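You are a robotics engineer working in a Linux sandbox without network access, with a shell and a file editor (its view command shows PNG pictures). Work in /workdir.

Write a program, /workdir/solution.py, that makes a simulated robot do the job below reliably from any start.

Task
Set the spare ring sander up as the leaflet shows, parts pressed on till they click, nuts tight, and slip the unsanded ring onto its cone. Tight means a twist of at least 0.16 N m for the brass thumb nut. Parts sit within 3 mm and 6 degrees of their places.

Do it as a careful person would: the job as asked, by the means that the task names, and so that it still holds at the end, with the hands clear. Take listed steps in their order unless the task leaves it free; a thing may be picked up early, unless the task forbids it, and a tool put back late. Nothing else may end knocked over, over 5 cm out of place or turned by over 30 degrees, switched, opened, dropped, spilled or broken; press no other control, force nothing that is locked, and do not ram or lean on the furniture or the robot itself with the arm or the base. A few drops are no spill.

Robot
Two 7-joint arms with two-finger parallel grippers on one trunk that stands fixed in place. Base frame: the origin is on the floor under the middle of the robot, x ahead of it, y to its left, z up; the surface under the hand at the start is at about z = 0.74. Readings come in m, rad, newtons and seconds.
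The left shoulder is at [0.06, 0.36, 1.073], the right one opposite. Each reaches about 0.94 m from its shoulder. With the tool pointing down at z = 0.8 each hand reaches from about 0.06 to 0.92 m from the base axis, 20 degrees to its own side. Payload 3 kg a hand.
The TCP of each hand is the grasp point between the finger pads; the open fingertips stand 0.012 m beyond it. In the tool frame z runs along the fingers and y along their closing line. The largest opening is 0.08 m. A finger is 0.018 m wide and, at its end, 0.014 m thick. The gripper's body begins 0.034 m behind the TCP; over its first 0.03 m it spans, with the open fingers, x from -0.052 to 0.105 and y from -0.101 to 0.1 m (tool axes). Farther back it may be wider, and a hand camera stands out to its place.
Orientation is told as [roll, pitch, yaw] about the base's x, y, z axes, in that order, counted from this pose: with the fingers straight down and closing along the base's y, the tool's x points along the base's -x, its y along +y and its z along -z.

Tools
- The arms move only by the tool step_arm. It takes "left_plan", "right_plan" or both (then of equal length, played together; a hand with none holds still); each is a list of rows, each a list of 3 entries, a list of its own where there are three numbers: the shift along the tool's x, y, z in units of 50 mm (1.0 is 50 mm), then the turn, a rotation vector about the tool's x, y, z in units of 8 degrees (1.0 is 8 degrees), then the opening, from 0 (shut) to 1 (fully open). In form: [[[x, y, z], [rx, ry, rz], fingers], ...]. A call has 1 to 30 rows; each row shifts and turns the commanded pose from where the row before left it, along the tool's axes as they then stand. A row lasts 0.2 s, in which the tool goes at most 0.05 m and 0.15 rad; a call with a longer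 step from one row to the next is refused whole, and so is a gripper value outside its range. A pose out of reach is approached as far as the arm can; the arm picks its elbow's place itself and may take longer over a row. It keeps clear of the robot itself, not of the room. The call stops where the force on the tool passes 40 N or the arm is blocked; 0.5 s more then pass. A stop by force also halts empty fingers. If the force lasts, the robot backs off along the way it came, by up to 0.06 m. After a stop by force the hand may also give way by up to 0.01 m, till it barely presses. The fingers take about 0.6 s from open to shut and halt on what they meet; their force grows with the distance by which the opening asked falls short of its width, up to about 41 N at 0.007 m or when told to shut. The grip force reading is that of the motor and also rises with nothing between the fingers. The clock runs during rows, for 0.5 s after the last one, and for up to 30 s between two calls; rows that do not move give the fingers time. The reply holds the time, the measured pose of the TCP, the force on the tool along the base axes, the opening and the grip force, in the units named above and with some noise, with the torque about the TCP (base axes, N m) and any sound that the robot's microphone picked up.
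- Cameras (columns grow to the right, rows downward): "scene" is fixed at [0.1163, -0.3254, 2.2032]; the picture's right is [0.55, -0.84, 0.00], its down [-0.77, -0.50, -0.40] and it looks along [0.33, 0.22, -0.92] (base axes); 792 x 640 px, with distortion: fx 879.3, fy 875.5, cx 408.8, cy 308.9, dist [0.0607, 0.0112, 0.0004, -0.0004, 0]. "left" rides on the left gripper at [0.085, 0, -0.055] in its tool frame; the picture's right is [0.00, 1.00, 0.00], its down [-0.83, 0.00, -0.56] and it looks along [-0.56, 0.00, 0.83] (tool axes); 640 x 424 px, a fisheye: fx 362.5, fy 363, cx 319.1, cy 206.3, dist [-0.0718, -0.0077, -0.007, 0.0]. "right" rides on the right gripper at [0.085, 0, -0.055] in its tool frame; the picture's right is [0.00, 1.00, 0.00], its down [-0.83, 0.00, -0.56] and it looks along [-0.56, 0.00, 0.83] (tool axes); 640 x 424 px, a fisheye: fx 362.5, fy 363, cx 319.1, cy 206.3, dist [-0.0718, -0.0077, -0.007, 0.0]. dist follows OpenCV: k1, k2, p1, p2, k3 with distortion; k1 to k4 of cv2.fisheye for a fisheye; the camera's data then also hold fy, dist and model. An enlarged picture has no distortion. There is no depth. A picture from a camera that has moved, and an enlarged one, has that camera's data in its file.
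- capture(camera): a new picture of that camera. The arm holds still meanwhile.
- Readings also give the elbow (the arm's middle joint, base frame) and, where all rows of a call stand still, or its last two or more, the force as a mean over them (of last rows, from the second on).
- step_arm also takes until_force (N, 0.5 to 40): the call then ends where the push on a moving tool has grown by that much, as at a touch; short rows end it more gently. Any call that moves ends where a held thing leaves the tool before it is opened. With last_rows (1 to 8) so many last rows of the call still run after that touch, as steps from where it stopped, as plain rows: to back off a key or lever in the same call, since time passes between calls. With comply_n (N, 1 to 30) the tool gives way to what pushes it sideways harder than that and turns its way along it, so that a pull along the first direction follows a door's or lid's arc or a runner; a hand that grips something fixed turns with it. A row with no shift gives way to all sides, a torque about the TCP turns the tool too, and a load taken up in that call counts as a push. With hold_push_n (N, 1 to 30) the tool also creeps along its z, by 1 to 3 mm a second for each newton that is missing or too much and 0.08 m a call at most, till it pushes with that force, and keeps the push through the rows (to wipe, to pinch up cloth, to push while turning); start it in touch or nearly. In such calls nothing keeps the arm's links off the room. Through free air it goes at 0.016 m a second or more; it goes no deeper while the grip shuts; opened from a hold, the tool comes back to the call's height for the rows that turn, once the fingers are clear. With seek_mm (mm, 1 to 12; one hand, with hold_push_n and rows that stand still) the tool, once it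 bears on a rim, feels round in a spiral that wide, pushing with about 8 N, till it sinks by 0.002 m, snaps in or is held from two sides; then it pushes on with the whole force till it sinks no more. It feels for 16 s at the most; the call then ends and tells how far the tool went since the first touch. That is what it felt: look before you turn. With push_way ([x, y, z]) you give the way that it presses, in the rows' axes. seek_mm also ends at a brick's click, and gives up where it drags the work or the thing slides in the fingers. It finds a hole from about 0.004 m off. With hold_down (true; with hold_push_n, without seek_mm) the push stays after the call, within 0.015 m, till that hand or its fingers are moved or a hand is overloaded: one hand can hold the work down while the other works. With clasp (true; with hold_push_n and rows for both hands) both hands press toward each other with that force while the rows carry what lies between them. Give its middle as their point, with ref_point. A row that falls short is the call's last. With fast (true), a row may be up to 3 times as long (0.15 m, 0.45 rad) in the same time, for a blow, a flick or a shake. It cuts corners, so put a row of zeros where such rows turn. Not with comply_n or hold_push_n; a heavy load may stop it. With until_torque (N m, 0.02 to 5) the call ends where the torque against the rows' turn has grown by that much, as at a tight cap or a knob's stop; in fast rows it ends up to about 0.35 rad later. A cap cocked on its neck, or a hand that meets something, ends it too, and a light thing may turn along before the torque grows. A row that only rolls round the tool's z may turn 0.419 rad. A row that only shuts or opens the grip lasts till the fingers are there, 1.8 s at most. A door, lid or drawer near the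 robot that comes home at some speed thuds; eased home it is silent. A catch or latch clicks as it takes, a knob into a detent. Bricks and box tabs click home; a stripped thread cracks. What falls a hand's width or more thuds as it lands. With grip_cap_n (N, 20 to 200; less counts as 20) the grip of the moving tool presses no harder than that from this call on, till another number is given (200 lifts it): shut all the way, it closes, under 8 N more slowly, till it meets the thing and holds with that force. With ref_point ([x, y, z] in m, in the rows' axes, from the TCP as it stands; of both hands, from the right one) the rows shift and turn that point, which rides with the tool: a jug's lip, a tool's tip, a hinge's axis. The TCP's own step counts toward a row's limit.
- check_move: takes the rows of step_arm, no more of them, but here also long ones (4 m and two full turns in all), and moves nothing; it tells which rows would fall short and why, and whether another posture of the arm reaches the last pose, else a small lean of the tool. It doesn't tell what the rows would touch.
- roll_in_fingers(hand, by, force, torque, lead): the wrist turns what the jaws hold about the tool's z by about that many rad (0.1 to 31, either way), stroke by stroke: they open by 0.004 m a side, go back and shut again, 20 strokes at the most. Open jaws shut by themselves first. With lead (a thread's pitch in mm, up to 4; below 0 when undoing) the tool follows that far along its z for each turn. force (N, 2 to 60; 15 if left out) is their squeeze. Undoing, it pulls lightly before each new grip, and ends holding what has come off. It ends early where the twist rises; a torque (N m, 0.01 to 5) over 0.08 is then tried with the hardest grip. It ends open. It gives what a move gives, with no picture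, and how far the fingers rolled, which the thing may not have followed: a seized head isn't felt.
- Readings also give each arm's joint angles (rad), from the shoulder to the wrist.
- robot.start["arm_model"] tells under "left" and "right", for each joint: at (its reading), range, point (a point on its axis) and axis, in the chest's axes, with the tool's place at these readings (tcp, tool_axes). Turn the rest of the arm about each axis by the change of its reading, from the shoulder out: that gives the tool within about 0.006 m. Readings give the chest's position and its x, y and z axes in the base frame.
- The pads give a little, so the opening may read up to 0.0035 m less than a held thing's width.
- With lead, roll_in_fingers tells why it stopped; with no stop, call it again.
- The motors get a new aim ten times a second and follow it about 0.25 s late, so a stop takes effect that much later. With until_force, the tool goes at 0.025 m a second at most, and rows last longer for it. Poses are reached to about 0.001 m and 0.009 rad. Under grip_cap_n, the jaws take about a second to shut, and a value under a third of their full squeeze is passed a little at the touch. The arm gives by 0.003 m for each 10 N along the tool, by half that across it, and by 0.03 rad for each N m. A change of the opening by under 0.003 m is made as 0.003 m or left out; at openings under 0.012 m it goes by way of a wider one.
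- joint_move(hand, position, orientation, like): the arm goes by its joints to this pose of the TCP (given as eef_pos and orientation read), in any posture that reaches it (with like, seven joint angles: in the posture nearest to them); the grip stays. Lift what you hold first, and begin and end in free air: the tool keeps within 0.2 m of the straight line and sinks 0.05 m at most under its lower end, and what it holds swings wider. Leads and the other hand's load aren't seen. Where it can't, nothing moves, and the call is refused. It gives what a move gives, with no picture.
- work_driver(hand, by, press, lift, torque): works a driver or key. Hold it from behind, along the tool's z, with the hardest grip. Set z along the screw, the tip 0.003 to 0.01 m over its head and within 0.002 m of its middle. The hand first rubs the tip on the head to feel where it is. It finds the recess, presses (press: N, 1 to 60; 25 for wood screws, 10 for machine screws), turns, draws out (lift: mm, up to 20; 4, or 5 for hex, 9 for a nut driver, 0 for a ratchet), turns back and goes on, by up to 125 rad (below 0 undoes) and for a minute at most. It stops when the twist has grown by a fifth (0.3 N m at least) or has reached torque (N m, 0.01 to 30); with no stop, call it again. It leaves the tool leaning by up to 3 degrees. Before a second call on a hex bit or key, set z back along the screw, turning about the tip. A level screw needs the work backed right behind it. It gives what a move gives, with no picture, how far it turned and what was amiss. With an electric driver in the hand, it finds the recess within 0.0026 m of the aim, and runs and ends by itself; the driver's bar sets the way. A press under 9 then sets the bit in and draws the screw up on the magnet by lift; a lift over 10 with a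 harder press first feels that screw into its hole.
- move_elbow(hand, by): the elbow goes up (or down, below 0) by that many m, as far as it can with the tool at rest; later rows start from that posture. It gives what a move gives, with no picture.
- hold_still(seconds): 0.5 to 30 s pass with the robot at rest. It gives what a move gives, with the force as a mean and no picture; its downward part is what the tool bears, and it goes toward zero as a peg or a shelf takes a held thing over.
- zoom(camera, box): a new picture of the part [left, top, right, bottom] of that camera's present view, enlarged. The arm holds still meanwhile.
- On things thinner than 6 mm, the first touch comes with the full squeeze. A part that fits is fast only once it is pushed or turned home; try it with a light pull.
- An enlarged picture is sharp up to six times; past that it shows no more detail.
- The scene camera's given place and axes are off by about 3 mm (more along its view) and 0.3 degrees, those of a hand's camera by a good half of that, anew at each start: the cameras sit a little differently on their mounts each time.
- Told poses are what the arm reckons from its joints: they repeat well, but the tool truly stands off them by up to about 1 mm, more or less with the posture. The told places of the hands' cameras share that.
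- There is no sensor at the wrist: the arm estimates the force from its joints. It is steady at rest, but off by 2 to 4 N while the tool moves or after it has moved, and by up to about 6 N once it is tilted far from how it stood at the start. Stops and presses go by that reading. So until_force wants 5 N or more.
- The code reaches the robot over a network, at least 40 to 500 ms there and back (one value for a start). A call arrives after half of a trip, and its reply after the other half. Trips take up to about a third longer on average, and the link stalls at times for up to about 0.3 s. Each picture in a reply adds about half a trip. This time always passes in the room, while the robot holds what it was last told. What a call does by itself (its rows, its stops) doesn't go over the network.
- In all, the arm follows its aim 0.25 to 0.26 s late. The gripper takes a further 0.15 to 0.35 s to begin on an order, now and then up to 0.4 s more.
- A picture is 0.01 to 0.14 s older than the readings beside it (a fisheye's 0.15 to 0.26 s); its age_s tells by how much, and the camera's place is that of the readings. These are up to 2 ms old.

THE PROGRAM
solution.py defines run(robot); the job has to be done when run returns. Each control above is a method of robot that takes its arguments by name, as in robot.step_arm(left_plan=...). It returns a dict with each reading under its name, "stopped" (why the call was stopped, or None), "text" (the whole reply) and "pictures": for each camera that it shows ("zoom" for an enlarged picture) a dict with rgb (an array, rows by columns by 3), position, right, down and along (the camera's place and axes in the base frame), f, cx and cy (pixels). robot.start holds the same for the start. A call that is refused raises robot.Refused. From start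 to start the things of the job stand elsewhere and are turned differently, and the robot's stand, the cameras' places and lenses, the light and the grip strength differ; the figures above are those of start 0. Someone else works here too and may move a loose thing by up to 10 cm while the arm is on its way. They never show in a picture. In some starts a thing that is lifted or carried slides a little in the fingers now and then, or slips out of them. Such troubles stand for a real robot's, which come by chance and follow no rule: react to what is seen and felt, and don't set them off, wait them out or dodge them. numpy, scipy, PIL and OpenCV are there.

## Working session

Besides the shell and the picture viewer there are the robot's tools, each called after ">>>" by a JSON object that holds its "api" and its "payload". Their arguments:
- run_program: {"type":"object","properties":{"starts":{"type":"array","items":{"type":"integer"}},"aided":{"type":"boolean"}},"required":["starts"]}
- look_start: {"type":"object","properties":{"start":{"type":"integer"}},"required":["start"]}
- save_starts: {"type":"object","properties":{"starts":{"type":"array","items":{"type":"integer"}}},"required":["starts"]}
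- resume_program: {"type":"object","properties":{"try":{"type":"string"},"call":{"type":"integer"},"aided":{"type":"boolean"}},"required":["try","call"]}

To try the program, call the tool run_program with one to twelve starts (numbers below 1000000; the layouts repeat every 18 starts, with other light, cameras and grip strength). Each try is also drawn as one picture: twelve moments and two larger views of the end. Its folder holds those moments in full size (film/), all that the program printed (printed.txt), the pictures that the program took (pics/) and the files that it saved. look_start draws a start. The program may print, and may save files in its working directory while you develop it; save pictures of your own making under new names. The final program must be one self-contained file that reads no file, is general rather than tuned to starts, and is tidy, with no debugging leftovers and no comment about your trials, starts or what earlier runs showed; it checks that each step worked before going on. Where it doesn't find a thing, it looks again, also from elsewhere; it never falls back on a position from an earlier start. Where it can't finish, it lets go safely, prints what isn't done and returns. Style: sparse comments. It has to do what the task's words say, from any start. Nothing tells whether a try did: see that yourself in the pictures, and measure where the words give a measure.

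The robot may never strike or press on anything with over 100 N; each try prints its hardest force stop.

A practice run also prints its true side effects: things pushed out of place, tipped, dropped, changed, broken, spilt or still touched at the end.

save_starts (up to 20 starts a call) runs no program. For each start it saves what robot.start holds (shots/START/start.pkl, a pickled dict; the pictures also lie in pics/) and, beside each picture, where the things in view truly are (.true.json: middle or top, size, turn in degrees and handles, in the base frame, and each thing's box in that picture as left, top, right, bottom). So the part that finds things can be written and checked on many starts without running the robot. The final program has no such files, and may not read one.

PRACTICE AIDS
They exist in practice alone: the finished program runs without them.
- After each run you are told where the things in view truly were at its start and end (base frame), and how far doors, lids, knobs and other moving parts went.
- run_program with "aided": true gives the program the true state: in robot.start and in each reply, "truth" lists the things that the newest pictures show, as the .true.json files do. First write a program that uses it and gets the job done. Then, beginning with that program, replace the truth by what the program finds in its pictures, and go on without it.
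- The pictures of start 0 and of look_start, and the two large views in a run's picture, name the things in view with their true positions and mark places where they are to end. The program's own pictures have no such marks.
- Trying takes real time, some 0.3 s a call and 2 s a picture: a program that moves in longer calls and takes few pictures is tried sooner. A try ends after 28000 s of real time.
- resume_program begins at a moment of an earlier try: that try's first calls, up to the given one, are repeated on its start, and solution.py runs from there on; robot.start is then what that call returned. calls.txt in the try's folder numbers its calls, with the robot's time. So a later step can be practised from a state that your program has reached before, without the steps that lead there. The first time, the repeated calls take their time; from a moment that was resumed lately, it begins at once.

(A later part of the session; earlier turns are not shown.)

```bash
cd /workdir; cat src/e_plan.py
```

```text
# ---------------------------------------------------------------- planning

class Part:
    def __init__(self, seat):
        self.seat, self.kind = seat, seat.kind
        self.frame = self.hint = self.site = None
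        self.presses, self.searches, self.failures = 0, 0, []
        self.read = self.placed = self.fast = self.done = False

    def points(self):
        return apply(self.frame, self.kind.points)


class Bench:
    """What stands where, and the ways through it."""

    def __init__(self):
        self.motor, self.leaflets, self.bumps = pose((0, 0, 0.74)), None, []
        self.parts = [Part(seat) for seat in SEATS]

    @property
    def level(self):
        return self.motor[2, 3]

    def part(self, kind):
        return next(part for part in self.parts if part.kind is kind)

    def ledge(self):
        """The height of the sander's flat top, which the cover raises."""
        return self.level + (204 if self.part(COVER).placed else 162) * MM

    def place_motor(self, frame):
        self.motor, self.leaflets = frame, self.leaflets or []
        for part in self.parts:
            if part.seat.pocket is not None:
                part.frame = frame @ part.seat.pocket

    def open_ground(self, place):
        """Whether a thing at that place is neither a print on the leaflet nor a thing of the other job."""
        return distance(KEEP_OFF, self.motor, place[None])[0] > 0.015 and all(
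            distance(LEAFLET, frame, place[None])[0] > 0 for frame in self.leaflets)

    def solids(self, but=None, fixed=(*MOTOR, *RACK, *KEEP_OFF)):
        if self.leaflets is None:
            return []
        parts = [(part.kind.shapes, part.frame) for part in self.parts if part.frame is not None and part is not but]
        return [(fixed, self.motor), *((LEAFLET, frame) for frame in self.leaflets), *parts]

    def room(self, points, radii, solids, within=0.02):
        nearest = np.minimum(points[..., 2] - self.level, within)
        for shapes, frame in solids:
            nearest = np.minimum(nearest, distance(shapes, frame, points, within))
        return (nearest - radii).min(-1)

    def clearance(self, arm, hands, gap, solids, every=1):
        """The room that hand and arm keep at each pose, beyond what they need."""
        wrist, elbow, _ = posture(arm.side, hands)
        place, way = hands[:, :3, 3], hands[:, :3, 2]
        inward = arm.side * unit(np.cross(way, place - wrist))
        links = [place - way * 0.2, place - way * 0.25,
                 *(wrist + (elbow - wrist) * share + inward * aside for share, aside, _ in FOREARM_BALLS)]
        return np.minimum(self.room(apply(hands, hand_points(gap)[::every]), HAND_ROOM[::every], solids),
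                          self.room(np.stack(links, 1), np.r_[0.068, 0.068, FOREARM_BALLS[:, 2]], solids, 0.085))

    def laden(self, arm, hands, gaps):
        """The same, with what the hand holds or else with the fingers at any of these openings."""
        solids = self.solids()
        if not arm.load:
            return np.min([self.clearance(arm, hands, gap, solids) for gap in gaps], 0)
        points = apply(hands @ inverse(arm.grip), arm.load.kind.points)
        return np.minimum(self.clearance(arm, hands, arm.opening, solids), self.room(points, 2 * MM, solids))

    def route(self, arm, goal):
        """Poses that take the hand and its load to `goal` by the lowest free way."""
        start, gaps = arm.aim, [arm.gap, arm.opening] if abs(arm.gap - arm.opening) > 2 * MM else [arm.gap]
        STATE['goal'] = goal  #DEV

        def above(end, height, draw):
            home = unit((arm.shoulder - end[:3, 3]) * (1, 1, 0))
            return shifted(end, Z * max(0, height - end[2, 3]) + home * draw)

        def upright(end):
            out = unit((end[:3, 3] - arm.shoulder) * (1, 1, 0))
            axes = turn(swing(end[:3, 2], -Z)) @ end[:3, :3]
            return pose(np.r_[(arm.shoulder + 0.5 * out)[:2], self.level + 0.32], axes)

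        ends = np.array([start, goal])
        end_room, end_reach = self.laden(arm, ends, gaps), posture(arm.side, ends)[2].min()
        vias = [[]] + [[above(start, height, draws[0]), above(goal, height, draws[1])]
                       for draws in ((0, 0), (0.06, 0), (0, 0.06), (0.1, 0.1), (0.22, 0.22))
                       for height in self.level + np.array([0.08, 0.13, 0.19, 0.26, 0.32, 0.4])]
        exits = [[end, end @ pose(-Z * 0.06), above(end, end[2, 3] + 0.08, 0), above(end, end[2, 3] + 0.04, 0.08)]
                 for end in ends]
        vias += [[out, upright(start), upright(goal), back] for out, back in itertools.product(*exits)]
        for wanted, via in itertools.product((10 * MM, 4 * MM, MM, -3 * MM), vias):
            for long_way in (False, True):
                corners = [start, *via, goal]
                legs = [(*pair, long_way and k == len(via) // 2) for k, pair in enumerate(zip(corners, corners[1:]))]
                hands = np.vstack([glide(*leg, stride=0.015) for leg in legs])
                if posture(arm.side, hands)[2].min() < min(0, end_reach - 0.05):
                    continue
                away = length(hands[:, None, :3, 3] - ends[:, :3, 3], axis=-1)
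                needed = np.minimum(wanted, (end_room + 0.15 * away).min(1) - MM)
                if all((self.laden(arm, hands[k::4], gaps) >= needed[k::4]).all() for k in (2, 0, 1, 3) if k < len(hands)):
                    moves = [glide(*leg) for leg in legs if sum(apart(*leg[:2])) > 1e-4]
                    if wanted < 4 * MM or len(via) > 2: log('route', wanted / MM, len(via), long_way)  #DEV
                    return [hand for move in moves for hand in (*move, move[-1])] or [goal]
        raise NoWay('there is no free way for the hand')

    def viewpoint(self, arm, points, but=None, axes=None, unlike=None, span=None, side=Z):
        """The cost and pose of a good view of the points from `side`, with the hand in `axes` if given; `unlike`
        is an eye to keep away from."""
        middle = points.mean(0)
        span = span or max(0.14, 2.5 * length(points - middle, axis=1).max())
        points = points[::len(points) // 40 + 1]
        if axes is None:
            aims = [(0.5 * s, 0, 1) for s in (BOTH if arm.load else [0])]
            axes = [leaning(yaw * DEG, tilt * DEG) for yaw in range(0, 360, 30) for tilt in (-20, 0, 17, 34, 50)]
        else:
            aims, axes = [(u, v, 1) for u in (0, -0.35, 0.35) for v in (0, -0.2, -0.36, 0.2)], [axes]
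        options = [(pose(middle - each @ apply(CAMERA, unit(np.array([aim])) * span * far)[0], each),
                    2 * (far - 1) + 0.5 * length(aim[:2])) for each in axes for aim in aims for far in (1, 1.3, 1.7)]
        hands, costs = (np.array(each) for each in zip(*options))
        eyes = (hands @ CAMERA)[:, :3, 3]
        costs += 2 * (1 - unit(eyes - middle) @ side) + 2 * length(hands[:, :3, 3] - arm.pose[:3, 3], axis=1)
        costs += 0.3 * length(turn_of(arm.pose[:3, :3].T @ hands[:, :3, :3]), axis=1)
        if unlike is not None:
            costs += 10 * np.maximum(0, 0.5 - length(swing(unit(eyes - middle), unit(unlike - middle)), axis=1))
        costs[(posture(arm.side, hands)[2] < 0.2) | (hands[:, 2, 3] < self.level + 0.07)] = np.inf
        best = np.inf, None
        for k in np.argsort(costs):
            if costs[k] >= best[0]:
                break
            if self.laden(arm, hands[k:k + 1], (FULL_GAP, 0))[0] > 10 * MM:
                hiders = self.solids(but) + arm.solids(hands[k], arm.opening if arm.load else FULL_GAP)
                cost = costs[k] + 6 * (1 - in_view(points, eyes[k], hiders, 0).mean())
                best = min(best, (cost, hands[k]), key=lambda each: each[0])
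        return best

    def stance(self, arms, hands, gap, part, stroke, off):
        """The first arm and pose from which the hand can come in along `stroke` and touch the part alone;
        the part was seen `off` the axis of its seat."""
        for slack, hand, arm in itertools.product((0, 1.5 * MM), hands, arms):
            ends = shifted(hand, np.array([0 * stroke, -stroke]))
            if posture(arm.side, ends)[2].min() > 0.3 and self.clearance(arm, shifted(ends, -off), gap, self.solids(part)).min() > -slack:
                return arm, ends
        raise NoWay('the hand cannot get at it')

    def free_spots(self, part, near, detour=4):
        """Places on the bench with room round them, those on the way between the points `near` first; more room
        is worth `detour` times as much way."""
        grid = np.array([(x, y, 0) for x in np.arange(-0.34, 0.1, 0.03) for y in np.arange(-0.46, 0.47, 0.03)])
        grid = apply(self.motor, grid)
        room = np.min([distance(shapes, frame, grid + Z * height, 0.2) for shapes, frame in self.solids(part)
                       for height in (0.005, 0.088)], axis=0) - part.kind.size
        costs = sum(length((grid - point)[:, :2], axis=1) for point in near) - detour * np.minimum(room, 0.09)
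        costs += 3 * np.maximum(0, grid[:, 0] - 0.7) + 3 * np.maximum(0, 0.42 - grid[:, 0])
        spots = []
        for k in np.argsort(costs):
            if room[k] > 0.03 and all(length((grid[k] - spot)[:2]) > 0.1 for spot in spots + self.bumps):
                spots.append(grid[k])
        return spots[:8]


class Choices:
    """What each grip costs an arm with the part at each of `frames`; clashes are looked for only when needed."""

    def __init__(self, bench, arm, part, frames, seated=False, extra=0.0, held=False):
        self.bench, self.arm, self.part, self.frames, self.seated = bench, arm, part, frames, seated
        kind = part.kind
        self.grips, self.widths = (arm.grip[None], np.array([arm.width])) if held else (kind.grips, kind.widths)
        lean = np.arccos(np.clip(-frames[:, 2, :3] @ self.grips[:, :3, 2].T, -1, 1))
        self.costs = np.full(lean.shape, np.inf)
        rows, columns = np.nonzero((lean < 64 * DEG) & np.isfinite(extra))
        hands = frames[rows] @ self.grips[columns]
        low = np.minimum((hands[:, 2] @ HAND_CORNERS.T).min(1) - 5 * MM, (hands[:, 2] @ PAD_CORNERS.T).min(1) - MM)
        reach = posture(arm.side, hands)[2]
        costs = 1.5 * lean[rows, columns] ** 2 + 3 * np.maximum(0, 0.6 - reach) + (0 if held else kind.costs[columns] / 2)
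        for failed, hand in part.failures:
            costs += 0.7 * (failed is arm) * alike(hands, hand)
        self.costs[rows, columns] = np.where((low > bench.level) & (reach > 0.15), costs, np.inf)
        self.costs += extra
        self.best, self.exits = self.costs.min(0), {}

    def confirm(self, grip):
        """Whether the grip's best frame is known to be free; if not, it is looked into."""
        row = self.costs[:, grip].argmin()
        if (row, grip) in self.exits:
            return True
        room, self.exits[row, grip] = self.way_out(self.frames[row], self.grips[grip], self.widths[grip])
        self.costs[row, grip] += max(0, 1 - room / (3 * MM)) ** 2 if room > 0 else np.inf
        self.best[grip] = self.costs[:, grip].min()
        if len(self.exits) == 25:
            self.sift()
        return False

    def sift(self):
        """Strikes out at one go the grips in which a few points of the hand clash already."""
        solids = self.bench.solids(self.part)
        spread = np.sign(hand_points(0.1)[:, 1] - hand_points(0)[:, 1])[:, None] * Y / 2
        for some in (np.s_[::60], np.s_[7::17]):
            rows, columns = np.nonzero(np.isfinite(self.costs))
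            points = hand_points(SPARE)[some] + self.widths[columns, None, None] * spread[some]
            clash = self.bench.room(apply(self.frames[rows] @ self.grips[columns], points), HAND_ROOM[some], solids, 5 * MM) <= 0
            self.costs[rows[clash], columns[clash]] = np.inf
        self.best = self.costs.min(0)

    def way_out(self, frame, grip, width):
        """The room left at the grip and on the best way from it, and the poses of that way."""
        bench, arm, kind, seat = self.bench, self.arm, self.part.kind, self.part.seat
        hand, others = frame @ grip, bench.solids(self.part)
        everything = [*others, (kind.shapes, frame)]
        if bench.room(apply(hand, hand_points(width + SPARE)), HAND_ROOM, everything, 6 * MM) <= 0:
            return 0, None
        entry = np.linspace(0, seat.depth + 14 * MM, 6) if self.seated else np.zeros(1)
        hands = shifted(hand, entry[:, None] * (bench.motor[:3, :3] @ seat.way))
        room = bench.clearance(arm, hands, width, others).min() * (posture(arm.side, hands)[2].min() > 0.1)
        back = -hand[:3, 2]
        for out in (Z, back, unit(back * (1, 1, 0) + 0.2 * Z)) if room > 0 else ():
            hands = shifted(hand, np.r_[[0 * Z], Z * 0.01 + np.linspace(0, 0.05, 5)[:, None] * out])
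            free = min(room, bench.clearance(arm, hands, width + SPARE, everything).min())
            if free > 0 and posture(arm.side, hands)[2].min() > 0 and (
                    self.seated or bench.room(apply(hands[1:] @ inverse(grip), kind.points), MM, others).min() > 0):
                return free, hands[[0, 1, -1]]
        return 0, None

    def forbid(self, frame):
        self.costs[alike(self.frames, frame)] = np.inf
        self.best = self.costs.min(0)

    def chosen(self, grip):
        row = self.costs[:, grip].argmin()
        return self.frames[row], self.exits[row, grip]


class Move:
    """One carry: the arm, its grip, the way out from the part, the part's next frame and the way out from that."""

    def __init__(self, cost, take, put, grip):
        self.cost, self.arm, self.seated, self.width = cost, put.arm, put.seated, put.widths[grip]
        self.grip, self.source = put.grips[grip], take.chosen(grip)[1]
        self.frame, self.target = put.chosen(grip)


def pair_up(take, put, limit=np.inf):
    """The cheapest carry between two sets of choices, or None."""
    while True:
        costs = take.best + put.best
        grip = costs.argmin()
        if costs[grip] >= limit:
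            return None
        if take.confirm(grip) and put.confirm(grip):
            return Move(costs[grip], take, put, grip)


def best_of(takes, puts, limit=12):
    best = None
    for take, put in zip(takes, puts):
        best = pair_up(take, put, best.cost if best else limit) or best
    return best


def plan(bench, arms, part):
    """The next carry for a part: to its seat if one grip serves both ends, else to a better place on the bench;
    None if the hand cannot get at it."""
    kind = part.kind
    goals = bench.motor @ part.seat.frame @ kind.twins
    extra = np.zeros((len(goals), 1))
    if kind.reverse is not None:
        goals, extra = np.r_[goals, goals @ pose(axes=turn(kind.reverse))], np.r_[extra, extra + 3]
    fits = [Choices(bench, arm, part, goals, True, extra + 0.5 * k) for k, arm in enumerate(arms)]

    def grabs(frame):
        return [Choices(bench, arm, part, kind.lying(frame, bench.level) @ kind.twins) for arm in arms]

    def lay(takes, rest, spots, leads_on=lambda frame: True):
        for place in spots:
            frames, costs = kind.set_down(rest, place)
            puts = [Choices(bench, take.arm, part, frames, extra=costs[:, None] + np.where(take.best < np.inf, 0.5 * k, np.inf))
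                    for k, take in enumerate(takes)]
            for _ in range(5):
                move = best_of(takes, puts)
                if not move or leads_on(move.frame):
                    break
                for put in puts:
                    put.forbid(move.frame)
                move = None
            if move:
                return move
        return None

    def advance(takes, spots):
        """A carry to the seat or into a handier rest than the present one."""
        move = best_of(takes, fits)
        for rest in kind.rests[:present]:
            move = move or lay(takes, rest, spots)
        return move

    takes = [Choices(bench, arm, part, part.frame @ kind.twins) for arm in arms]
    move = best_of(takes, fits)
    if move or not best_of(takes, takes, 20):
        return move
    spots, handiest = bench.free_spots(part, [part.frame[:3, 3], goals[0, :3, 3]]), kind.rests[0]
    move = lay(takes, handiest, spots, lambda frame: best_of(grabs(frame), fits, 3))
    for rest in kind.rests[1:]:
        move = move or lay(takes, rest, spots, lambda frame: lay(grabs(frame), handiest, spots[:3]))
    present = np.argmax([(kind.twins[:, :3, :3] @ rest[2] @ part.frame[2, :3]).max() for rest in kind.rests])
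    spots = bench.free_spots(part, [part.frame[:3, 3]], 25)
    return (move or advance(takes, spots)
            or lay(takes, kind.rests[present], spots, lambda frame: advance(grabs(frame), spots[:3])))


def rake_shifts(bench, part):
    """Slides over the bench that bring the part into more open ground or nearer, as (gain, shift), best first."""
    middle, tall = part.frame[:3, 3], bench.solids(part, (*CASING, *SHAFT, *STUB, *KEEP_OFF))

    def ease(places):
        room = np.min([distance(shapes, frame, places + Z * height, 0.1) for shapes, frame in tall for height in (0, 0.06)], 0)
        far = np.min([length(places - SHOULDER * (1, side, 1), axis=-1) for side in BOTH], 0)
        return room - np.maximum(0, far - 0.76)

    angles, spans = np.arange(0, 360, 15)[:, None] * DEG, np.arange(9) * 0.01
    ways = unit(turn(angles * Z) @ part.frame[:3, np.abs(part.frame[2, :3]).argmin()] * (1, 1, 0))
    shifts = ways[:, None] * spans[:, None]
    room = bench.room(part.points() + Z * 3 * MM + shifts[:, :, None], 0, bench.solids(part), 4 * MM)
    gains = ease(middle + shifts) - ease(middle[None]) + 0.1 * spans
    gains *= np.cumprod(room > room[:, :1] - MM, 1) * (1 - 0.6 * (not part.kind.round) * np.sin(2 * angles) ** 4)
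    found = [(row[k], each[k]) for row, each in zip(gains, shifts) for k in {row.argmax(), row[:4].argmax()}]
    return sorted((each for each in found if each[0] > 8 * MM), key=lambda each: -each[0])


def rake_stroke(bench, arm, grip, part):
    """The best slide that the taper's tip can give the part: its gain, then the shift and the hand's poses
    above the stroke, at its start and at its end."""
    tip = np.r_[part.frame[:2, 3], bench.level + np.clip(1.2 * (part.frame[2, 3] - bench.level), 7 * MM, 16 * MM)]
    points = part.points()[part.points()[:, 2] > tip[2] - 3 * MM] - tip
    spine = np.arange(-67.5, 68, 7.5)[:, None] * MM * Z
    radii = np.minimum(8.1 * MM - 0.096 * spine[:, 2], 11.6 * MM)
    limits = np.array([1, 1, np.pi, 0 if part.kind.round else 9 * MM])

    def judge(trials, shift):
        """Scores and strokes of trials: the taper's slant and spin, and its tip's place across the part."""
        way, axes = unit(shift), turn(trials[:, :3] * (1, 1, 0)) @ DOWN @ turn(trials[:, 2:3] * Z)
        ups, overhang = -axes[:, None, :, 2], -axes[:, :, 2] @ way
        back = (points[:, 2] * (overhang[:, None] / ups[..., 2] + 0.1) - points @ way).max(1, keepdims=True) + 6 * MM
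        path = (tip + trials[:, 3:] * np.cross(Z, way) - back * way)[:, None] + np.linspace(0, 1, 4)[:, None] * (shift + 5 * MM * way)
        tapers = pose(np.concatenate([path[:, ::3] + 0.05 * ups, path], 1) + 67.5 * MM * ups, axes[:, None])
        strokes = tapers @ grip
        lean, reach = np.arccos(np.clip(-strokes[:, 0, 2, 2], -1, 1)), posture(arm.side, strokes)[2].min(1)
        slant = length(trials[:, :2], axis=1)
        able = (lean < 66 * DEG) & (reach > 0.2) & (overhang < 0.5) & (slant < 1)
        room = np.full(len(trials), -np.inf)
        room[able] = np.min([bench.room(apply(tapers[able], spine), radii + 2 * MM, bench.solids(part)).min(1),
                             *(bench.clearance(arm, strokes[able, k], 23 * MM, bench.solids(), 3) for k in (2, 5))], 0)
        costs = slant ** 2 + lean ** 2 + 2 * np.maximum(0, overhang) + 3 * np.maximum(0, 0.6 - reach) + 60 * np.abs(trials[:, 3])
        return np.minimum(room, 8 * MM) / (2 * MM) - costs, strokes

    for gain, shift in rake_shifts(bench, part):
        trials = RANDOM.uniform(-1, 1, (2500, 4)) * limits
        for spread in (0.1, 0.05, 0.03, 0):
            scores, strokes = judge(trials, shift)
            best = np.argsort(-scores)[:12]
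            trials = np.r_[trials[best], trials[best].repeat(12, 0) + RANDOM.normal(size=(144, 4)) * limits * (1, 1, 0.5, 3) * spread]
            trials[:, 3] = trials[:, 3].clip(-limits[3], limits[3])
        for score, stroke in zip(scores[best], strokes[best]):
            if score > -4 and bench.clearance(arm, stroke, 23 * MM, bench.solids()).min() > 0:
                return gain, (shift, *stroke[[0, 2, -1]])
    return 0, None


def rake_grip(bench, arms, taper, part):
    """The move that takes the taper as nearly along the fingers as can be, with the arm that rakes best."""
    best = 0, None
    for arm in arms:
        take = Choices(bench, arm, taper, taper.frame @ TAPER.twins, extra=8 * (1 - TAPER.grips[:, 2, 2]) + 60 * (TAPER.grips[:, 2, 3] + 0.06))
        if move := pair_up(take, take):
            best = max(best, (rake_stroke(bench, arm, move.grip, part)[0], move), key=lambda each: each[0])
    return best[1]
```

```bash
cd /workdir; sed -n 1,270p src/f_job.py
```

```text
# ---------------------------------------------------------------- the job

# Places to look at more closely, in the motor's frame.
STATIONS = [(0.1, 0.15), (0.1, 0.4), (-0.1, 0.4), (-0.3, 0.25), (-0.3, -0.05), (-0.3, -0.35), (-0.05, -0.5),
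            (-0.05, -0.22), (0.16, -0.05), (-0.08, 0.15)]
# Shares of a thing's edges that a picture has to show.
FAINT, FAIR, CLEAR = 0.4, 0.55, 0.66


class Job:
    def __init__(self, robot):
        self.robot, self.bench = robot, Bench()
        self.arms = [Arm(robot, 'right'), Arm(robot, 'left')]  # the one at work comes first
        self.overview, self.sites = [], []

    def park(self, arm):
        arm.move(self.bench.route(arm, pose((0.33, 0.56 * arm.side, 1.12), DOWN)))

    def go(self, arm, goal):
        """Takes the hand to `goal`, the other arm being parked; a wound arm is straightened first."""
        for _ in range(2):
            if arm is not self.arms[0] or arm.wound:
                self.park(self.arms[0])
                self.arms.sort(key=lambda each: each is not arm)
                arm.straighten()
            arm.move(self.bench.route(arm, goal), rest=1)
            if not arm.wound:
                break

    def view(self, points, arms=None, **options):
        """Brings a camera to where it sees the points well; gives its arm."""
        views = [(*self.bench.viewpoint(arm, points, **options), arm) for arm in arms or self.arms]
        _, hand, arm = min(views, key=lambda each: each[0] + (each[2] is not self.arms[0]))
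        if hand is None:
            raise NoWay('there is no place to see it from')
        arm.gap = arm.gap if arm.load else FULL_GAP
        self.go(arm, hand)
        return arm

    # ------------------------------------------------------------ finding

    def survey(self):
        bench, (right, left) = self.bench, self.arms
        for x in (0.58, 0.5, 0.42):
            for arm, y in ((left, 0.36), (left, 0.03), (right, -0.36)):
                self.go(arm, pose((x, y, 1.22), leaning(0, 25 * DEG)) @ pose(-CAMERA[:3, 3]))
                if arm.eye is CAMERA:
                    arm.calibrate()
                self.overview.append(arm.capture())
            if self.find_motor():
                break
        else:
            raise Trouble('the sander was not found')
        self.find_leaflet()
        site = self.site(self.arms[0] if bench.motor[1, 3] < 0.03 else left, TOP, None)
        bench.place_motor(pose(np.r_[site[:2, 3], bench.level], site[:3, :3]))

    def find_motor(self):
        views = [(picture, picture.likeness(GREEN), picture.uncovered([])) for picture in self.overview]
        places = spot(views, np.array((0.065, 0.085)), (0.45, -0.5, 0.85), (0.95, 0.5, 0.85), [0], 5 * MM)
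        for (_, place, _), yaw in itertools.product(places[:2], (0, 10, -10, 22, -22, 35, -35)):
            frame = pose((*place[:2], self.bench.level), turn(Z * yaw * DEG))
            frame, _ = locate(self.overview, MOTOR, frame, (15, 15, 1, 0, 0, 4), step=4 * MM)
            frame, share = locate(self.overview, MOTOR, frame, (4, 4, 1, 0, 0, 1.5), step=3 * MM)
            if share > 0.45:
                self.bench.place_motor(frame)
                return True
        return False

    def find_leaflet(self):
        bench = self.bench
        solids, middle = bench.solids(fixed=MOTOR), bench.motor[:3, 3]
        views = [(picture, picture.likeness(WHITE), picture.uncovered(solids)) for picture in self.overview]
        for _, place, yaw in spot(views, np.array((0.012, 0.21)), middle + (0.03, -0.7, 0), middle + (0.2, 0.2, 0),
                                  np.arange(-12, 13, 3) * DEG)[:1]:
            frames = [pose(place - 12 * MM * X, turn(Z * yaw)) @ pose(Y * along) for along in np.arange(-3, 4) * 0.035]
            for sigma in ((6, 25, 0, 0, 0, 2), (3, 8, 0, 0, 0, 1)):
                fits = [locate(self.overview, LEAFLET_RIM, frame, sigma, hiders=solids, step=8 * MM) for frame in frames]
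                frames = [frame for frame, _ in sorted(fits, key=lambda each: -each[1])[:3]]
            bench.leaflets.append(frames[0])

    def site(self, arm, shapes, axes):
        """The motor's frame as this arm finds it from those shapes, with its hand turned much as in `axes`."""
        bench = self.bench
        for known, known_axes, frame in self.sites:
            if known == (arm, shapes) and length(turn_of(known_axes.T @ axes)) < 35 * DEG:
                return frame
        points = apply(bench.motor, skin([shape for shape in shapes if shape is not HUBS], 6 * MM))
        rest = [shape for shape in MOTOR if shape not in shapes]
        pictures, eye = [], None
        for _ in range(2):
            try:
                self.view(points, [arm], axes=axes, unlike=eye)
            except NoWay:
                self.view(points, [arm], unlike=eye)
            pictures.append(arm.zoom(points, 12 * MM))
            eye = pictures[-1].frame[:3, 3]
        frame, share = locate(pictures, shapes, bench.motor, (2.5, 2.5, 1.5, 0, 0, 0.3),
                              hiders=bench.solids(fixed=rest), step=MM)
        frame = frame if share > FAINT else bench.motor
        if axes is not None:
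            self.sites.append(((arm, shapes), axes, frame))
        return frame

    def candidates(self, part):
        """Places where the overview shows the part's colour, as (score, place), those near its last place first."""
        kind, bench = part.kind, self.bench
        solids, middle = bench.solids(part, MOTOR), bench.motor[:3, 3]
        views = [(picture, picture.likeness(kind.colour), picture.uncovered(solids)) for picture in self.overview]
        found = [] if part.hint is None else [(0.26, part.hint)]
        for rest in kind.rests:
            points = apply(kind.standing(rest, 0 * Z), kind.points)
            height = 0.7 * points[:, 2].max()
            found += [each[:2] for each in spot(views, np.abs(points[:, :2]).max(0), middle + (-0.45, -0.62, height),
                                                middle + (0.26, 0.52, height), np.arange(0, 180, 15) * DEG)]
        return sorted(found, key=lambda each: (part.hint is not None and 2 * min(0.2, length((each[1] - part.hint)[:2]))) - each[0])

    def identify(self, part, place, level, arms):
        """Looks closely for the part round a place, from two sides; gives the share of its edges seen and its frame."""
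        kind, bench = part.kind, self.bench
        around = patch(place, level + 0.015, max(kind.size, 0.02))
        pictures, eye = [], None
        for _ in range(2):
            arms = [self.view(around, arms, but=part, span=max(0.2, 0.08 + kind.size), unlike=eye)]
            pictures.append(arms[0].zoom(around, 22 * MM))
            eye = pictures[-1].frame[:3, 3]
        solids = [] if level > bench.level else bench.solids(part, MOTOR)
        share, frame = recognise(pictures, kind, np.r_[place[:2], level], solids)
        log('identify', place / MM, 'share', share, frame[:3, 3] / MM, 'up', frame[2, :3])  #DEV
        return share * bench.open_ground(frame[:3, 3]), frame

    def sightings(self, part, arms):
        """Looks round the bench, from the part's last place outward; yields (share, frame) for each likely spot."""
        bench, tried = self.bench, []
        stations = [bench.motor @ (*station, 0, 1) for station in STATIONS]
        if part.hint is not None:
            if part.hint[2] > bench.ledge() and distance(TOP[:1], bench.motor, np.r_[part.hint[:2], bench.level + 0.15][None])[0] < 0.02:
                with suppress(NoWay):
                    share, frame = self.identify(part, part.hint, bench.ledge(), arms)
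                    yield share - 0.15, frame  # the sander's own edges lie close by
            stations = [part.hint, *sorted(stations, key=lambda each: length(each[:2] - part.hint[:2]))]
        looks = [(None, 0.25)] * bool(self.overview) + [(station, 0.25) for station in stations] + [(None, 0)] * 3
        for station, least in looks:
            if station is not None:
                points = patch(station, bench.level + 0.01, 0.06)
                with suppress(NoWay):
                    self.overview.append(self.view(points, arms, but=part, span=0.3).capture())
            fresh = (place for score, place in self.candidates(part) if score > least and bench.open_ground(place)
                     and all(length((place - each)[:2]) > 0.025 for each in tried))
            for place in itertools.islice(fresh, 2):
                tried.append(place)
                with suppress(NoWay):
                    yield self.identify(part, place, bench.level, arms)

    def find(self, part, arms=None):
        log('== find', part.kind.name)  #DEV
        best = 0.5, None
        if part.hint is not None:
            self.overview = []
        for count, sighting in enumerate(self.sightings(part, arms)):
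            best = max(best, sighting, key=lambda each: each[0])
            if best[0] > max(0.64, 0.72 - 0.02 * count):
                break
        part.frame, part.read = best[1], False
        if part.frame is None:
            self.overview, part.searches = [], part.searches + 1
            raise Trouble(f'the {part.kind.name} was not found')

    def read_label(self, part):
        """Looks for the print on the capacitor's broad sides, which tells its top from its foot."""
        points = part.points()
        faces = sorted((part.frame[:3, 0] * s for s in BOTH), key=lambda face: face[0] - face[2])
        for face in faces:
            if face[2] > -0.5 and not part.read:
                with suppress(NoWay):
                    frame = label_upright(self.view(points, but=part, side=2 * unit(face + Z)).zoom(points), part.frame)
                    if frame is not None:
                        part.frame, part.read = frame, True

    def lose(self, part, why):
        part.hint, part.frame, part.placed = part.frame[:3, 3], None, False
        raise Trouble(why)

    # ------------------------------------------------------------ handling

    def take(self, part, move):
        """Grips and lifts the part; gives False if it lies too differently for this move."""
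        arm, kind = move.arm, part.kind
        arm.gap = move.width + SPARE
        self.go(arm, move.source[-1])
        picture = arm.zoom(part.points(), 10 * MM)
        frame, share = locate([picture], kind.shapes, part.frame, (3, 3, 0.5, 0, 0, 3), hiders=self.bench.solids(part))
        if share < FAINT:
            self.lose(part, 'it is not where it was')
        shift, angle = apart(frame, part.frame)
        grip, above, hover = frame @ inverse(part.frame) @ move.source
        part.frame = frame
        if shift > 5 * MM or angle > 6 * DEG:
            return False
        arm.move([above], 0.03, rest=1)
        trouble = 'the fingers met something' if arm.approach(grip, 10, 3 * MM) > 1.5 * MM else None
        if not trouble:
            for cap in (20, kind.squeeze):
                arm.set_gap(0, grip_cap_n=cap)
            log('gripped', arm.opening / MM, 'for', move.width / MM)  #DEV
            if -3.5 * MM < arm.opening - move.width < 1.5 * MM:
                arm.load, arm.width, arm.grip, part.frame = part, move.width, move.grip, None
            else:
                trouble = 'the fingers did not close on it'
                arm.set_gap(move.width + SPARE)
        arm.move([above, hover], 0.02)
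        if trouble:
            self.lose(part, trouble)
        return True

    def check_grip(self, arm):
        """Measures how the load sits in the fingers."""
        kind, frame = arm.load.kind, arm.pose @ inverse(arm.grip)
        picture = arm.zoom(apply(frame, kind.points))
        picture.hiders.pop()
        best = FAINT, frame
        for wide in (1, 3):
            if best[0] < CLEAR:
                found, share = locate([picture], kind.shapes, frame, (1.5 * wide, 0.3, 1.5 * wide, 1, 3 * wide, 1),
                                      picture.hand @ pose(Z * 6 * MM), self.bench.solids(), MM)
                best = max(best, (share - 0.03 * (wide - 1), found), key=lambda each: each[0])
        arm.grip = inverse(best[1]) @ picture.hand

    def let_go(self, arm, move):
        part, arm.load = arm.load, None
        part.frame = arm.pose @ inverse(arm.grip)
        arm.set_gap(arm.width + SPARE)
        arm.move(shifted(arm.aim, (move.target[1:] - move.target[0])[:, :3, 3]), 0.02, rest=1)

    def set_down(self, arm, move):
        part = arm.load
        self.go(arm, move.target[-1])
        self.check_grip(arm)
        if arm.approach(shifted(move.frame @ arm.grip, Z * 10 * MM), 10, 5 * MM) > 3 * MM:
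            self.bench.bumps.append(move.frame[:3, 3])
            arm.move(move.target[-1:], 0.01, rest=1)
            raise Trouble('something is in the way')
        arm.approach(shifted(move.frame @ arm.grip, -Z * 0.7 * MM), 6)
        self.let_go(arm, move)
        part.frame = part.kind.lying(part.frame, self.bench.level)

    def put_away(self, arm):
        """Lays down whatever the hand holds; long parts go back into the rack."""
        part, kind, bench = arm.load, arm.load.kind, self.bench
        self.check_grip(arm)
        if kind in (TAPER, CONE):
            put = Choices(bench, arm, part, bench.motor @ part.seat.pocket @ kind.twins, held=True)
            if move := pair_up(put, put):
                self.set_down(arm, move)
                part.frame = move.frame
                return
        spots = bench.free_spots(part, [arm.pose[:3, 3]])
        for lift, rest, place in itertools.product((0, 3 * MM, 7 * MM), kind.rests, spots):
            frames, costs = kind.set_down(rest, place + Z * lift)
            put = Choices(bench, arm, part, frames, extra=costs[:, None], held=True)
            if move := pair_up(put, put):
                self.set_down(arm, move)
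                return
        raise Trouble('there is no place to lay it down')

    def insert(self, arm, move, site):
        part, seat, clicks = arm.load, arm.load.seat, arm.clicks
        frame, way = site @ inverse(self.bench.motor) @ move.frame, site[:3, :3] @ seat.way
```

```bash
cd /workdir; sed -n 271,520p src/f_job.py; cat src/z_dev.py
```

```text
        ready, enough = way * (seat.depth + 14 * MM), seat.detent + 3.5 * MM

        def short():
            return (arm.pose - frame @ arm.grip)[:3, 3] @ way

        def follow_slide():
            """Looks whether the part has slid in the fingers and, if it is not home, makes up for that."""
            before = arm.pose @ inverse(arm.grip)
            self.check_grip(arm)
            slide = across((arm.pose @ inverse(arm.grip) - before)[:3, 3], way)
            if length(slide) > MM and short() > enough and arm.clicks == clicks:
                log('slid', slide / MM)  #DEV
                arm.move([shifted(arm.aim, -slide)], MM, rest=1)

        self.go(arm, shifted(frame @ arm.grip, ready + site[:3, :3] @ seat.aside))
        for _ in range(3):
            self.check_grip(arm)
            home = frame @ arm.grip
            arm.move(shifted(home, np.array([ready, way * (seat.depth + 4 * MM)])), 0.01, rest=1)
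            entered = arm.approach(shifted(home, way * max(seat.depth - 5 * MM, -MM)), 8, MM) < 2.5 * MM
            for attempt in range(3):
                if (entered or attempt) and short() > 0 and arm.clicks == clicks:
                    arm.approach(shifted(arm.aim, -way * (short() + 1.5 * MM)), 10, 2.5 * MM)
                follow_slide()
                past_rim = attempt or short() < seat.depth - 3 * MM
                if attempt == 2 or arm.clicks > clicks or (past_rim and short() < enough):
                    break
                arm.feel(-way)
                log('felt', short() / MM, (arm.pose - home)[:3, 3] / MM)  #DEV
            if short() < enough or arm.clicks > clicks:
                break
            arm.move([shifted(arm.aim, ready - way * short())], 4 * MM, rest=1)
        else:
            self.sites = []
            raise Trouble('it does not go on')
        log('in', short() / MM, 'clicks', arm.clicks - clicks)  #DEV
        if seat.detent and arm.clicks == clicks and part.kind is not CONE:
            arm.push(-way, 23, seat.detent + 4 * MM)
        part.site, part.presses, part.placed, part.fast = site, 0, True, arm.clicks > clicks
        self.let_go(arm, move)
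        slid = seat.detent * (not part.fast) - (part.frame - frame)[:3, 3] @ way
        part.frame = shifted(part.frame, way * max(0, slid))

    def carry(self, part):
        if part.kind is CAPACITOR:
            self.read_label(part)
        move = plan(self.bench, self.arms, part)
        if not move:
            return self.rake(part)
        arm = move.arm
        log('== carry', part.kind.name, arm.name, describe(move.source[0]), '>', describe(move.target[0]), move.seated, move.cost)  #DEV
        try:
            site = move.seated and self.site(arm, part.seat.site, move.target[0, :3, :3])
            if self.take(part, move):
                self.insert(arm, move, site) if move.seated else self.set_down(arm, move)
        except Trouble:
            part.failures += [(arm, move.source[0]), (arm, move.target[0])]
            raise

    def rake(self, part):
        """Draws a part that no hand can get at into the open, with the steel taper."""
        bench = self.bench
        taper = bench.part(TAPER)
        move = not (taper.placed or taper is part or taper.frame is None) and rake_grip(bench, self.arms, taper, part)
        if not move:
            self.lose(part, 'the hand cannot get at it')
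        arm = move.arm
        log('== rake', part.kind.name, arm.name, describe(move.source[0]))  #DEV
        if not self.take(taper, move):
            return
        for _ in range(6):
            self.check_grip(arm)
            gain, stroke = rake_stroke(bench, arm, arm.grip, part)
            if not gain:
                break
            shift, above, start, end = stroke
            log('stroke', describe(start), (part.frame - bench.motor)[:2, 3] / MM, shift[:2] / MM)  #DEV
            self.go(arm, above)
            if arm.approach(start, 5, 4 * MM) < 3 * MM:
                arm.follow([end], 4 * MM, rest=1, until_force=8)
            part.hint, part.frame = part.frame[:3, 3] + shift, None
            back = shifted(arm.aim, -unit(shift) * 6 * MM)
            arm.move([back, shifted(back, (above - start)[:3, 3])], 0.01, rest=1)
            self.find(part, [arm])
            if plan(bench, self.arms, part):
                break
        self.put_away(arm)

    # ------------------------------------------------------------ making fast

    def proud(self, part):
        """How far the part stands out of its seat."""
        arm, seat, best = self.arms[0], part.seat, (FAINT, None)
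        for look in range(3):
            if best[0] > FAIR:
                break
            if look:
                arm = self.view(part.points(), but=part, unlike=(arm.pose @ CAMERA)[:3, 3])
            frame, share = locate([arm.zoom(part.points())], part.kind.shapes, part.frame, (0.7, 0.7, 2.5, 1, 1, 1),
                                  part.frame, self.bench.solids(part), MM)
            best = max(best, (share, frame), key=lambda each: each[0])
        if best[1] is None:
            self.lose(part, 'it is not on its seat')
        part.frame = best[1]
        return (inverse(part.site) @ part.frame - seat.frame)[:3, 3] @ seat.way

    def press(self, part):
        """Presses on the part's back with the fingers until it clicks or, if it has no click, stops."""
        seat, bench = part.seat, self.bench
        way, gap = bench.motor[:3, :3] @ seat.way, seat.fork * MM
        back = part.frame[:3, 3] + way * part.kind.points[:, 2].max()
        corners = np.array([(x, 7 * MM * (part.kind in (TAPER, CONE)), z) for x in (-9 * MM, 9 * MM) for z in (-2 * MM, 12 * MM)])
        hands = []
        for lean in sorted(itertools.product((0, 7, -7, 15, -15, 28, -28), repeat=2), key=length):
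            for yaw in range(0, 360, 90):
                axes = bench.motor[:3, :3] @ turn(np.r_[lean, 0] * DEG) @ leaning(yaw * DEG, 0)
                ahead = corners @ axes.T @ -way
                if abs(axes[:, 1] @ way) < 0.08:
                    hands.append(pose(back - axes @ corners[ahead > ahead.max() - MM].mean(0), axes))
        off = across(back - (bench.motor @ seat.frame)[:3, 3], way)
        arm, (touch, ready) = bench.stance(self.arms, hands, gap, part, -way * 12 * MM, off)
        log('== press', arm.name, describe(touch))  #DEV
        arm.gap, clicks = gap, arm.clicks
        self.go(arm, ready)
        arm.move([shifted(touch, way * 4 * MM)], 0.01)
        arm.approach(shifted(touch, -way * 5 * MM), 6 if seat.detent else 9, MM)
        if seat.detent and arm.clicks == clicks:
            sag = across(back - (part.site @ seat.frame)[:3, 3], way) * (part.kind in (TAPER, CONE))
            arm.push(-way, 35, seat.detent + 12 * MM, -sag)
        part.presses, part.fast = part.presses + 1, part.fast or arm.clicks > clicks
        arm.move([ready, shifted(ready, Z * 0.04)], 0.01, rest=1)

    def tighten(self, part):
        """Runs the nut down its stud until it is tight."""
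        bench = self.bench
        middle = np.r_[part.frame[:2, 3], bench.level + 222 * MM]
        for lean, arm in itertools.product(range(0, 14, 2), self.arms):
            out = unit((middle - arm.shoulder) * (1, 1, 0))
            hand = pose(middle, turn(np.cross(out, Z) * lean * DEG) @ leaning(np.arctan2(out[1], out[0]) - arm.side * 45 * DEG, 0))
            if posture(arm.side, shifted(hand, Z * 0.025))[2] > 0.25:
                break
        else:
            raise Trouble('the hand cannot get at it')
        log('== tighten', arm.name, lean)  #DEV
        arm.gap = 24 * MM + SPARE
        self.go(arm, shifted(hand, Z * 0.025))
        for _ in range(5):
            arm.approach(hand, 8, 4 * MM)
            force = 15 if part.presses < 3 else 60  # a light squeeze spares the thread, but may slip once the nut is down
            torque = 0.3 if part.presses < 5 else 0.22
            stopped = arm.read(self.robot.roll_in_fingers(hand=arm.name, by=16, force=force, torque=torque, lead=1))
            arm.aim, part.presses = arm.pose, part.presses + 1
            log('rolled', stopped, (arm.pose - hand)[:3, 3] / MM)  #DEV
            arm.set_gap(24 * MM + SPARE)
            if stopped:
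                part.fast = 'torque' in stopped
                break
        arm.move([shifted(arm.aim, Z * 0.025)], 0.01, rest=1)
        part.frame[2, 3] = bench.level + 214 * MM

    def sprung(self):
        """Whether a click fit has been heard to come loose and has not clicked again."""
        clicked = sum(part.fast for part in self.bench.parts if part.seat.detent)
        return sum(arm.clicks - arm.pops for arm in self.arms) < clicked

    def secure(self, part):
        """Checks the part on its seat and makes it fast; gives whether it is done."""
        seat, proud = part.seat, self.proud(part)
        log('proud', proud / MM, 'fast', part.fast)  #DEV
        if part.kind is NUT and 'tighten' in SKIP: return True  #DEV
        bearer = self.bench.part(CONE) if part.kind is RING else part
        if self.sprung() and bearer.seat.detent and bearer.presses < 5:
            self.press(bearer)
        elif part.kind is NUT:
            if part.fast and proud < -4 * MM:
                return True
            self.tighten(part)
        elif proud < 4 * MM and (part.fast or seat.fork is None):
            return True
        elif part.kind is CAPACITOR:
            self.read_label(part)
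            if part.frame[2, 2] < 0 or part.presses > 2 or proud > (4 if part.presses else 7.5) * MM:
                part.placed, self.sites = False, []
            else:
                self.press(part)
        elif seat.fork is None:
            part.placed, self.sites = False, []
        elif proud < 2.5 * MM + part.presses * 0.5 * MM and (not seat.detent or part.presses > 2 and proud < MM):
            return True
        else:
            self.press(part)
        return False

    def mount(self, part):
        for _ in range(30):
            if part.searches > 2:
                break
            try:
                if self.arms[0].load:
                    self.put_away(self.arms[0])
                for lost in sorted(self.bench.parts, key=lambda each: each.kind is not PAN):
                    if lost.frame is None and (lost is part or not lost.searches):
                        self.find(lost)
                if not part.placed:
                    self.carry(part)
                elif self.secure(part):
                    part.done, part.frame = True, self.bench.motor @ part.seat.frame
                    return
            except (Trouble, self.robot.Refused) as trouble:
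                log('TROUBLE', part.kind.name, trouble); dump(self)  #DEV
                if hopeless(part, trouble): break  #DEV
                print(f'{part.kind.name}: {trouble}')
            except Exception:  #DEV
                log('CRASH', traceback.format_exc()); print('CRASH')  #DEV
                if hopeless(part, ''): break  #DEV
        if not KEEP_ON:  #DEV
            raise Trouble(f'the {part.kind.name} could not be fitted')

    def finish(self):
        for arm in self.arms:
            for _ in range(3):
                if arm.load:
                    with suppress(Trouble):
                        self.put_away(arm)
            self.park(arm)


def run(robot):
    job = Job(robot)
    try:
        job.survey()
        for part in job.bench.parts:
            if skipped(part): continue  #DEV
            job.mount(part)
    except Exception as trouble:
        print('Stopped:', trouble)
    try:
        job.finish()
    except (Trouble, robot.Refused) as trouble:
        print('Could not clear the hands:', trouble)
    left = [part.kind.name for part in job.bench.parts if not part.done]
    left += ['a click fit that came loose'] * job.sprung()
    print('Not done: ' + ', '.join(left) if left else 'The sander is set up and the ring is on its cone.')


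import os, time, traceback  #DEV
LIMIT = 7000  #DEV
KEEP_ON, SKIP, T0, STATE = True, (), time.time(), dict(t=0, truth=[], pic=0)  #DEV
NAMES = dict(zip((CAPACITOR, COVER, NUT, FLANGE, DRUM, FELT, COLLAR, PAN, TAPER, CONE, CLAMP, RING), ('black capacitor', 'capacitor cover', 'brass thumb nut', 'steel flange', 'emery drum', 'hard felt wheel', 'black locking collar', 'blue dust pan', 'steel taper', 'sandpaper cone', 'brass clamp ring', 'unsanded ring')))  #DEV
def text(x):  #DEV
    if isinstance(x, (list, tuple, np.ndarray)): return '[' + ' '.join(text(e) for e in x) + ']'  #DEV
    return (f'{x:.2f}' if abs(x) < 10 else f'{x:.1f}') if isinstance(x, (float, np.floating)) else str(x)  #DEV
def log(*words, to='log.txt'):  #DEV
    if STATE['t']: open(to, 'a').write(f"{STATE['t']:.0f} " + ' '.join(text(w) for w in words) + '\n')  #DEV
def describe(h):  #DEV
    lean = swing(-Z, h[:3, 2]); yaw = turn_of(turn(-lean) @ h[:3, :3] @ DOWN)[2]; t = h[:3, :3].T @ lean  #DEV
    return f'{yaw/DEG:.0f}/{t[1]/DEG:.0f}' + (f'/{t[0]/DEG:.0f}' if abs(t[0]) > .02 else '')  #DEV
def trace(arm, reply):  #DEV
    STATE['t'], STATE['truth'] = reply['time_s'], reply.get('truth', STATE['truth'])  #DEV
    STATE['pic'] += STATE['t'] > 0  #DEV
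    if time.time() - T0 > LIMIT: raise SystemExit('dev time limit')  #DEV
    extra = [l for l in reply['text'].splitlines() if not l.startswith(('left_', 'right_', 'chest', 'time_s', 'stops so far', 'truth')) and 'until_force' not in l]  #DEV
    log(STATE['pic'], arm.name[0], arm.pose[:3, 3] / MM, describe(arm.pose), 'F', arm.force, 'op', arm.opening / MM, 'q', reply[arm.name + '_joint angles'], 'room', posture(arm.side, arm.pose)[2], 'elbow', (posture(arm.side, arm.pose)[1] - reply[arm.name + '_elbow']) / MM, 'W', round(time.time() - T0), extra, to='calls.log')  #DEV
    if any('heard' in l for l in extra): log('HEARD', [l for l in extra if 'heard' in l])  #DEV
    if reply.get('stopped') and 'as much as was asked' not in reply['stopped']: log('STOPPED', reply['stopped'][:150])  #DEV
def trace_picture(arm, reply, picture):  #DEV
    STATE['truth'] = reply.get('truth', []); STATE['pic'] += 1; picture.number = STATE['pic']  #DEV
    log(STATE['pic'], 'picture', to='calls.log')  #DEV
def audit(pictures, shapes, frame, six, share, sigma):  #DEV
    if not STATE['t']: return  #DEV
    kind = next((k for k in NAMES if k.shapes is shapes), None)  #DEV
    name = kind.name if kind else next(k for k, v in globals().items() if v is shapes)  #DEV
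    true = [np.array(t['centre']) - frame[:3, 3] for t in STATE['truth'] if kind and t['name'] == NAMES[kind]]  #DEV
    numbers = [p.number for p in pictures]  #DEV
    log('fit', name, numbers, 'share', share, 'moved', six[:3] / MM, six[3:] / DEG, *(('true-est', min(true, key=length) / MM) if true else ('at', frame[:3, 3] / MM, turn_of(frame)[2] / DEG)))  #DEV
    import json; open('fits.jsonl', 'a').write(json.dumps(dict(name=name, pics=numbers, share=share, sigma=list(map(float, sigma)), frame=frame.tolist(), cams=[p.frame.tolist() for p in pictures], hiders=[[f.tolist() for _, f in p.hiders] for p in pictures], true=(min(true, key=length) + frame[:3, 3]).tolist() if true else None)) + '\n')  #DEV
def hopeless(part, trouble):  #DEV
    part.troubles = getattr(part, 'troubles', 0) + 1  #DEV
    return KEEP_ON and ('no grip' in str(trouble) or 'not found' in str(trouble) or part.troubles >= 3)  #DEV
def skipped(part):  #DEV
    return part.kind.name in SKIP  #DEV
def dump(job):  #DEV
    import pickle; b = job.bench  #DEV
    pickle.dump(dict(motor=b.motor, leaflets=b.leaflets, frames=[p.frame for p in b.parts], goal=STATE.get('goal'), arms=[dict(name=a.name, side=a.side, aim=a.aim, pose=a.pose, gap=a.gap, opening=a.opening, load=a.load and b.parts.index(a.load), grip=a.grip, width=a.width) for a in job.arms]), open(f"state{STATE['t']:.0f}.pkl", 'wb'))  #DEV
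def hand_solids(hand, gap): return [(HAND[1:2], hand), *((FINGER, hand @ frame) for frame in finger_frames(gap))]  #DEV
```

```bash
cd /workdir; ls runs | tail -30; cat dev/t60.py; cat dev/show.py; ls runs/029* | head -40
```

```text
026_start58
026_start59
026_start60
026_start61
026_start62
026_start63
026_start64
026_start65
027_start0
027_start13
027_start5
027_start6
028_start0
028_start5
028_start6
028_start7
029_start66
029_start67
029_start68
029_start69
029_start70
029_start71
029_start72
029_start73
029_start74
029_start75
029_start76
029_start77
030_start69
031_start69
from show import *
ims=[]
for run,cols in (('029_start70',(None,BLUE,BLACK)),('029_start74',(None,GREY,BLACK))):
    f=[f for f in fits(run) if f['name']=='MOTOR'][0]
    for j in (0,2) if '70' in run else (0,1):
        p=picture(run,f,j)
        for c in cols: ims.append(p.rgb.astype(np.uint8) if c is None else np.repeat((p.likeness(c)*255).astype(np.uint8)[...,None],3,2))
sheet(ims,3,scale=.7)
"""show.py run pic[:k] ... -> overlay of logged fits"""
from tool import *
import sol
def fits(run): return [json.loads(l) for l in open(f'/workdir/runs/{run}/fits.jsonl')]
def shapes_of(name): return next((k.shapes for k in NAMES if k.name==name),None) or getattr(sol,name)
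def picture(run,f,j=0):
    n=f['pics'][j]; path=pic_path(run,n)
    p=load(path); p.frame=np.array(f['cams'][j]); p.hand=p.told@inverse(CAMERA); h=[np.array(x) for x in f['hiders'][j]]
    p.hiders=[(s,T) for (s,_),T in zip(hand_solids(np.eye(4),0),h)]; p.number=n
    return p
def pic_path(run,n):
    nums=[int(l.split()[1]) for l in open(f'/workdir/runs/{run}/calls.log') if l.split()[2:3]==['picture']]
    files=sorted(glob.glob(f'/workdir/runs/{run}/pics/*.png'),key=lambda f:int(os.path.basename(f).split('_')[0]))[3:]
    return files[nums.index(n)][:-4]
if __name__=='__main__':
    ims=[]; size=int(os.environ.get('S',640))
    for a in sys.argv[1:]:
        if '_start' in a: run=a; F=fits(run); continue
        n,*k=a.split(':'); fs=[f for f in F if int(n) in f['pics']]; f=fs[int(k[0])] if k else max(fs,key=lambda f:f['share'])
        p=picture(run,f,f['pics'].index(int(n))); im=draw(p,[(shapes_of(f['name']),np.array(f['frame']))],step=float(os.environ.get('STEP',.0008)))
        if size!=640: im=cv2.resize(im,(size,size*im.shape[0]//im.shape[1]),interpolation=cv2.INTER_AREA)
        ims.append(im)
    sheet(ims,int(os.environ.get('C',2)))
runs/029_start66:
calls.log
calls.txt
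film
film.png
fits.jsonl
log.txt
pics
printed.txt
solution.py

runs/029_start67:
calls.log
calls.txt
film
film.png
fits.jsonl
log.txt
pics
printed.txt
solution.py
state161.pkl
state202.pkl
state871.pkl

runs/029_start68:
calls.log
calls.txt
film
film.png
fits.jsonl
log.txt
pics
printed.txt
solution.py
state1496.pkl

runs/029_start69:
calls.log
calls.txt
```

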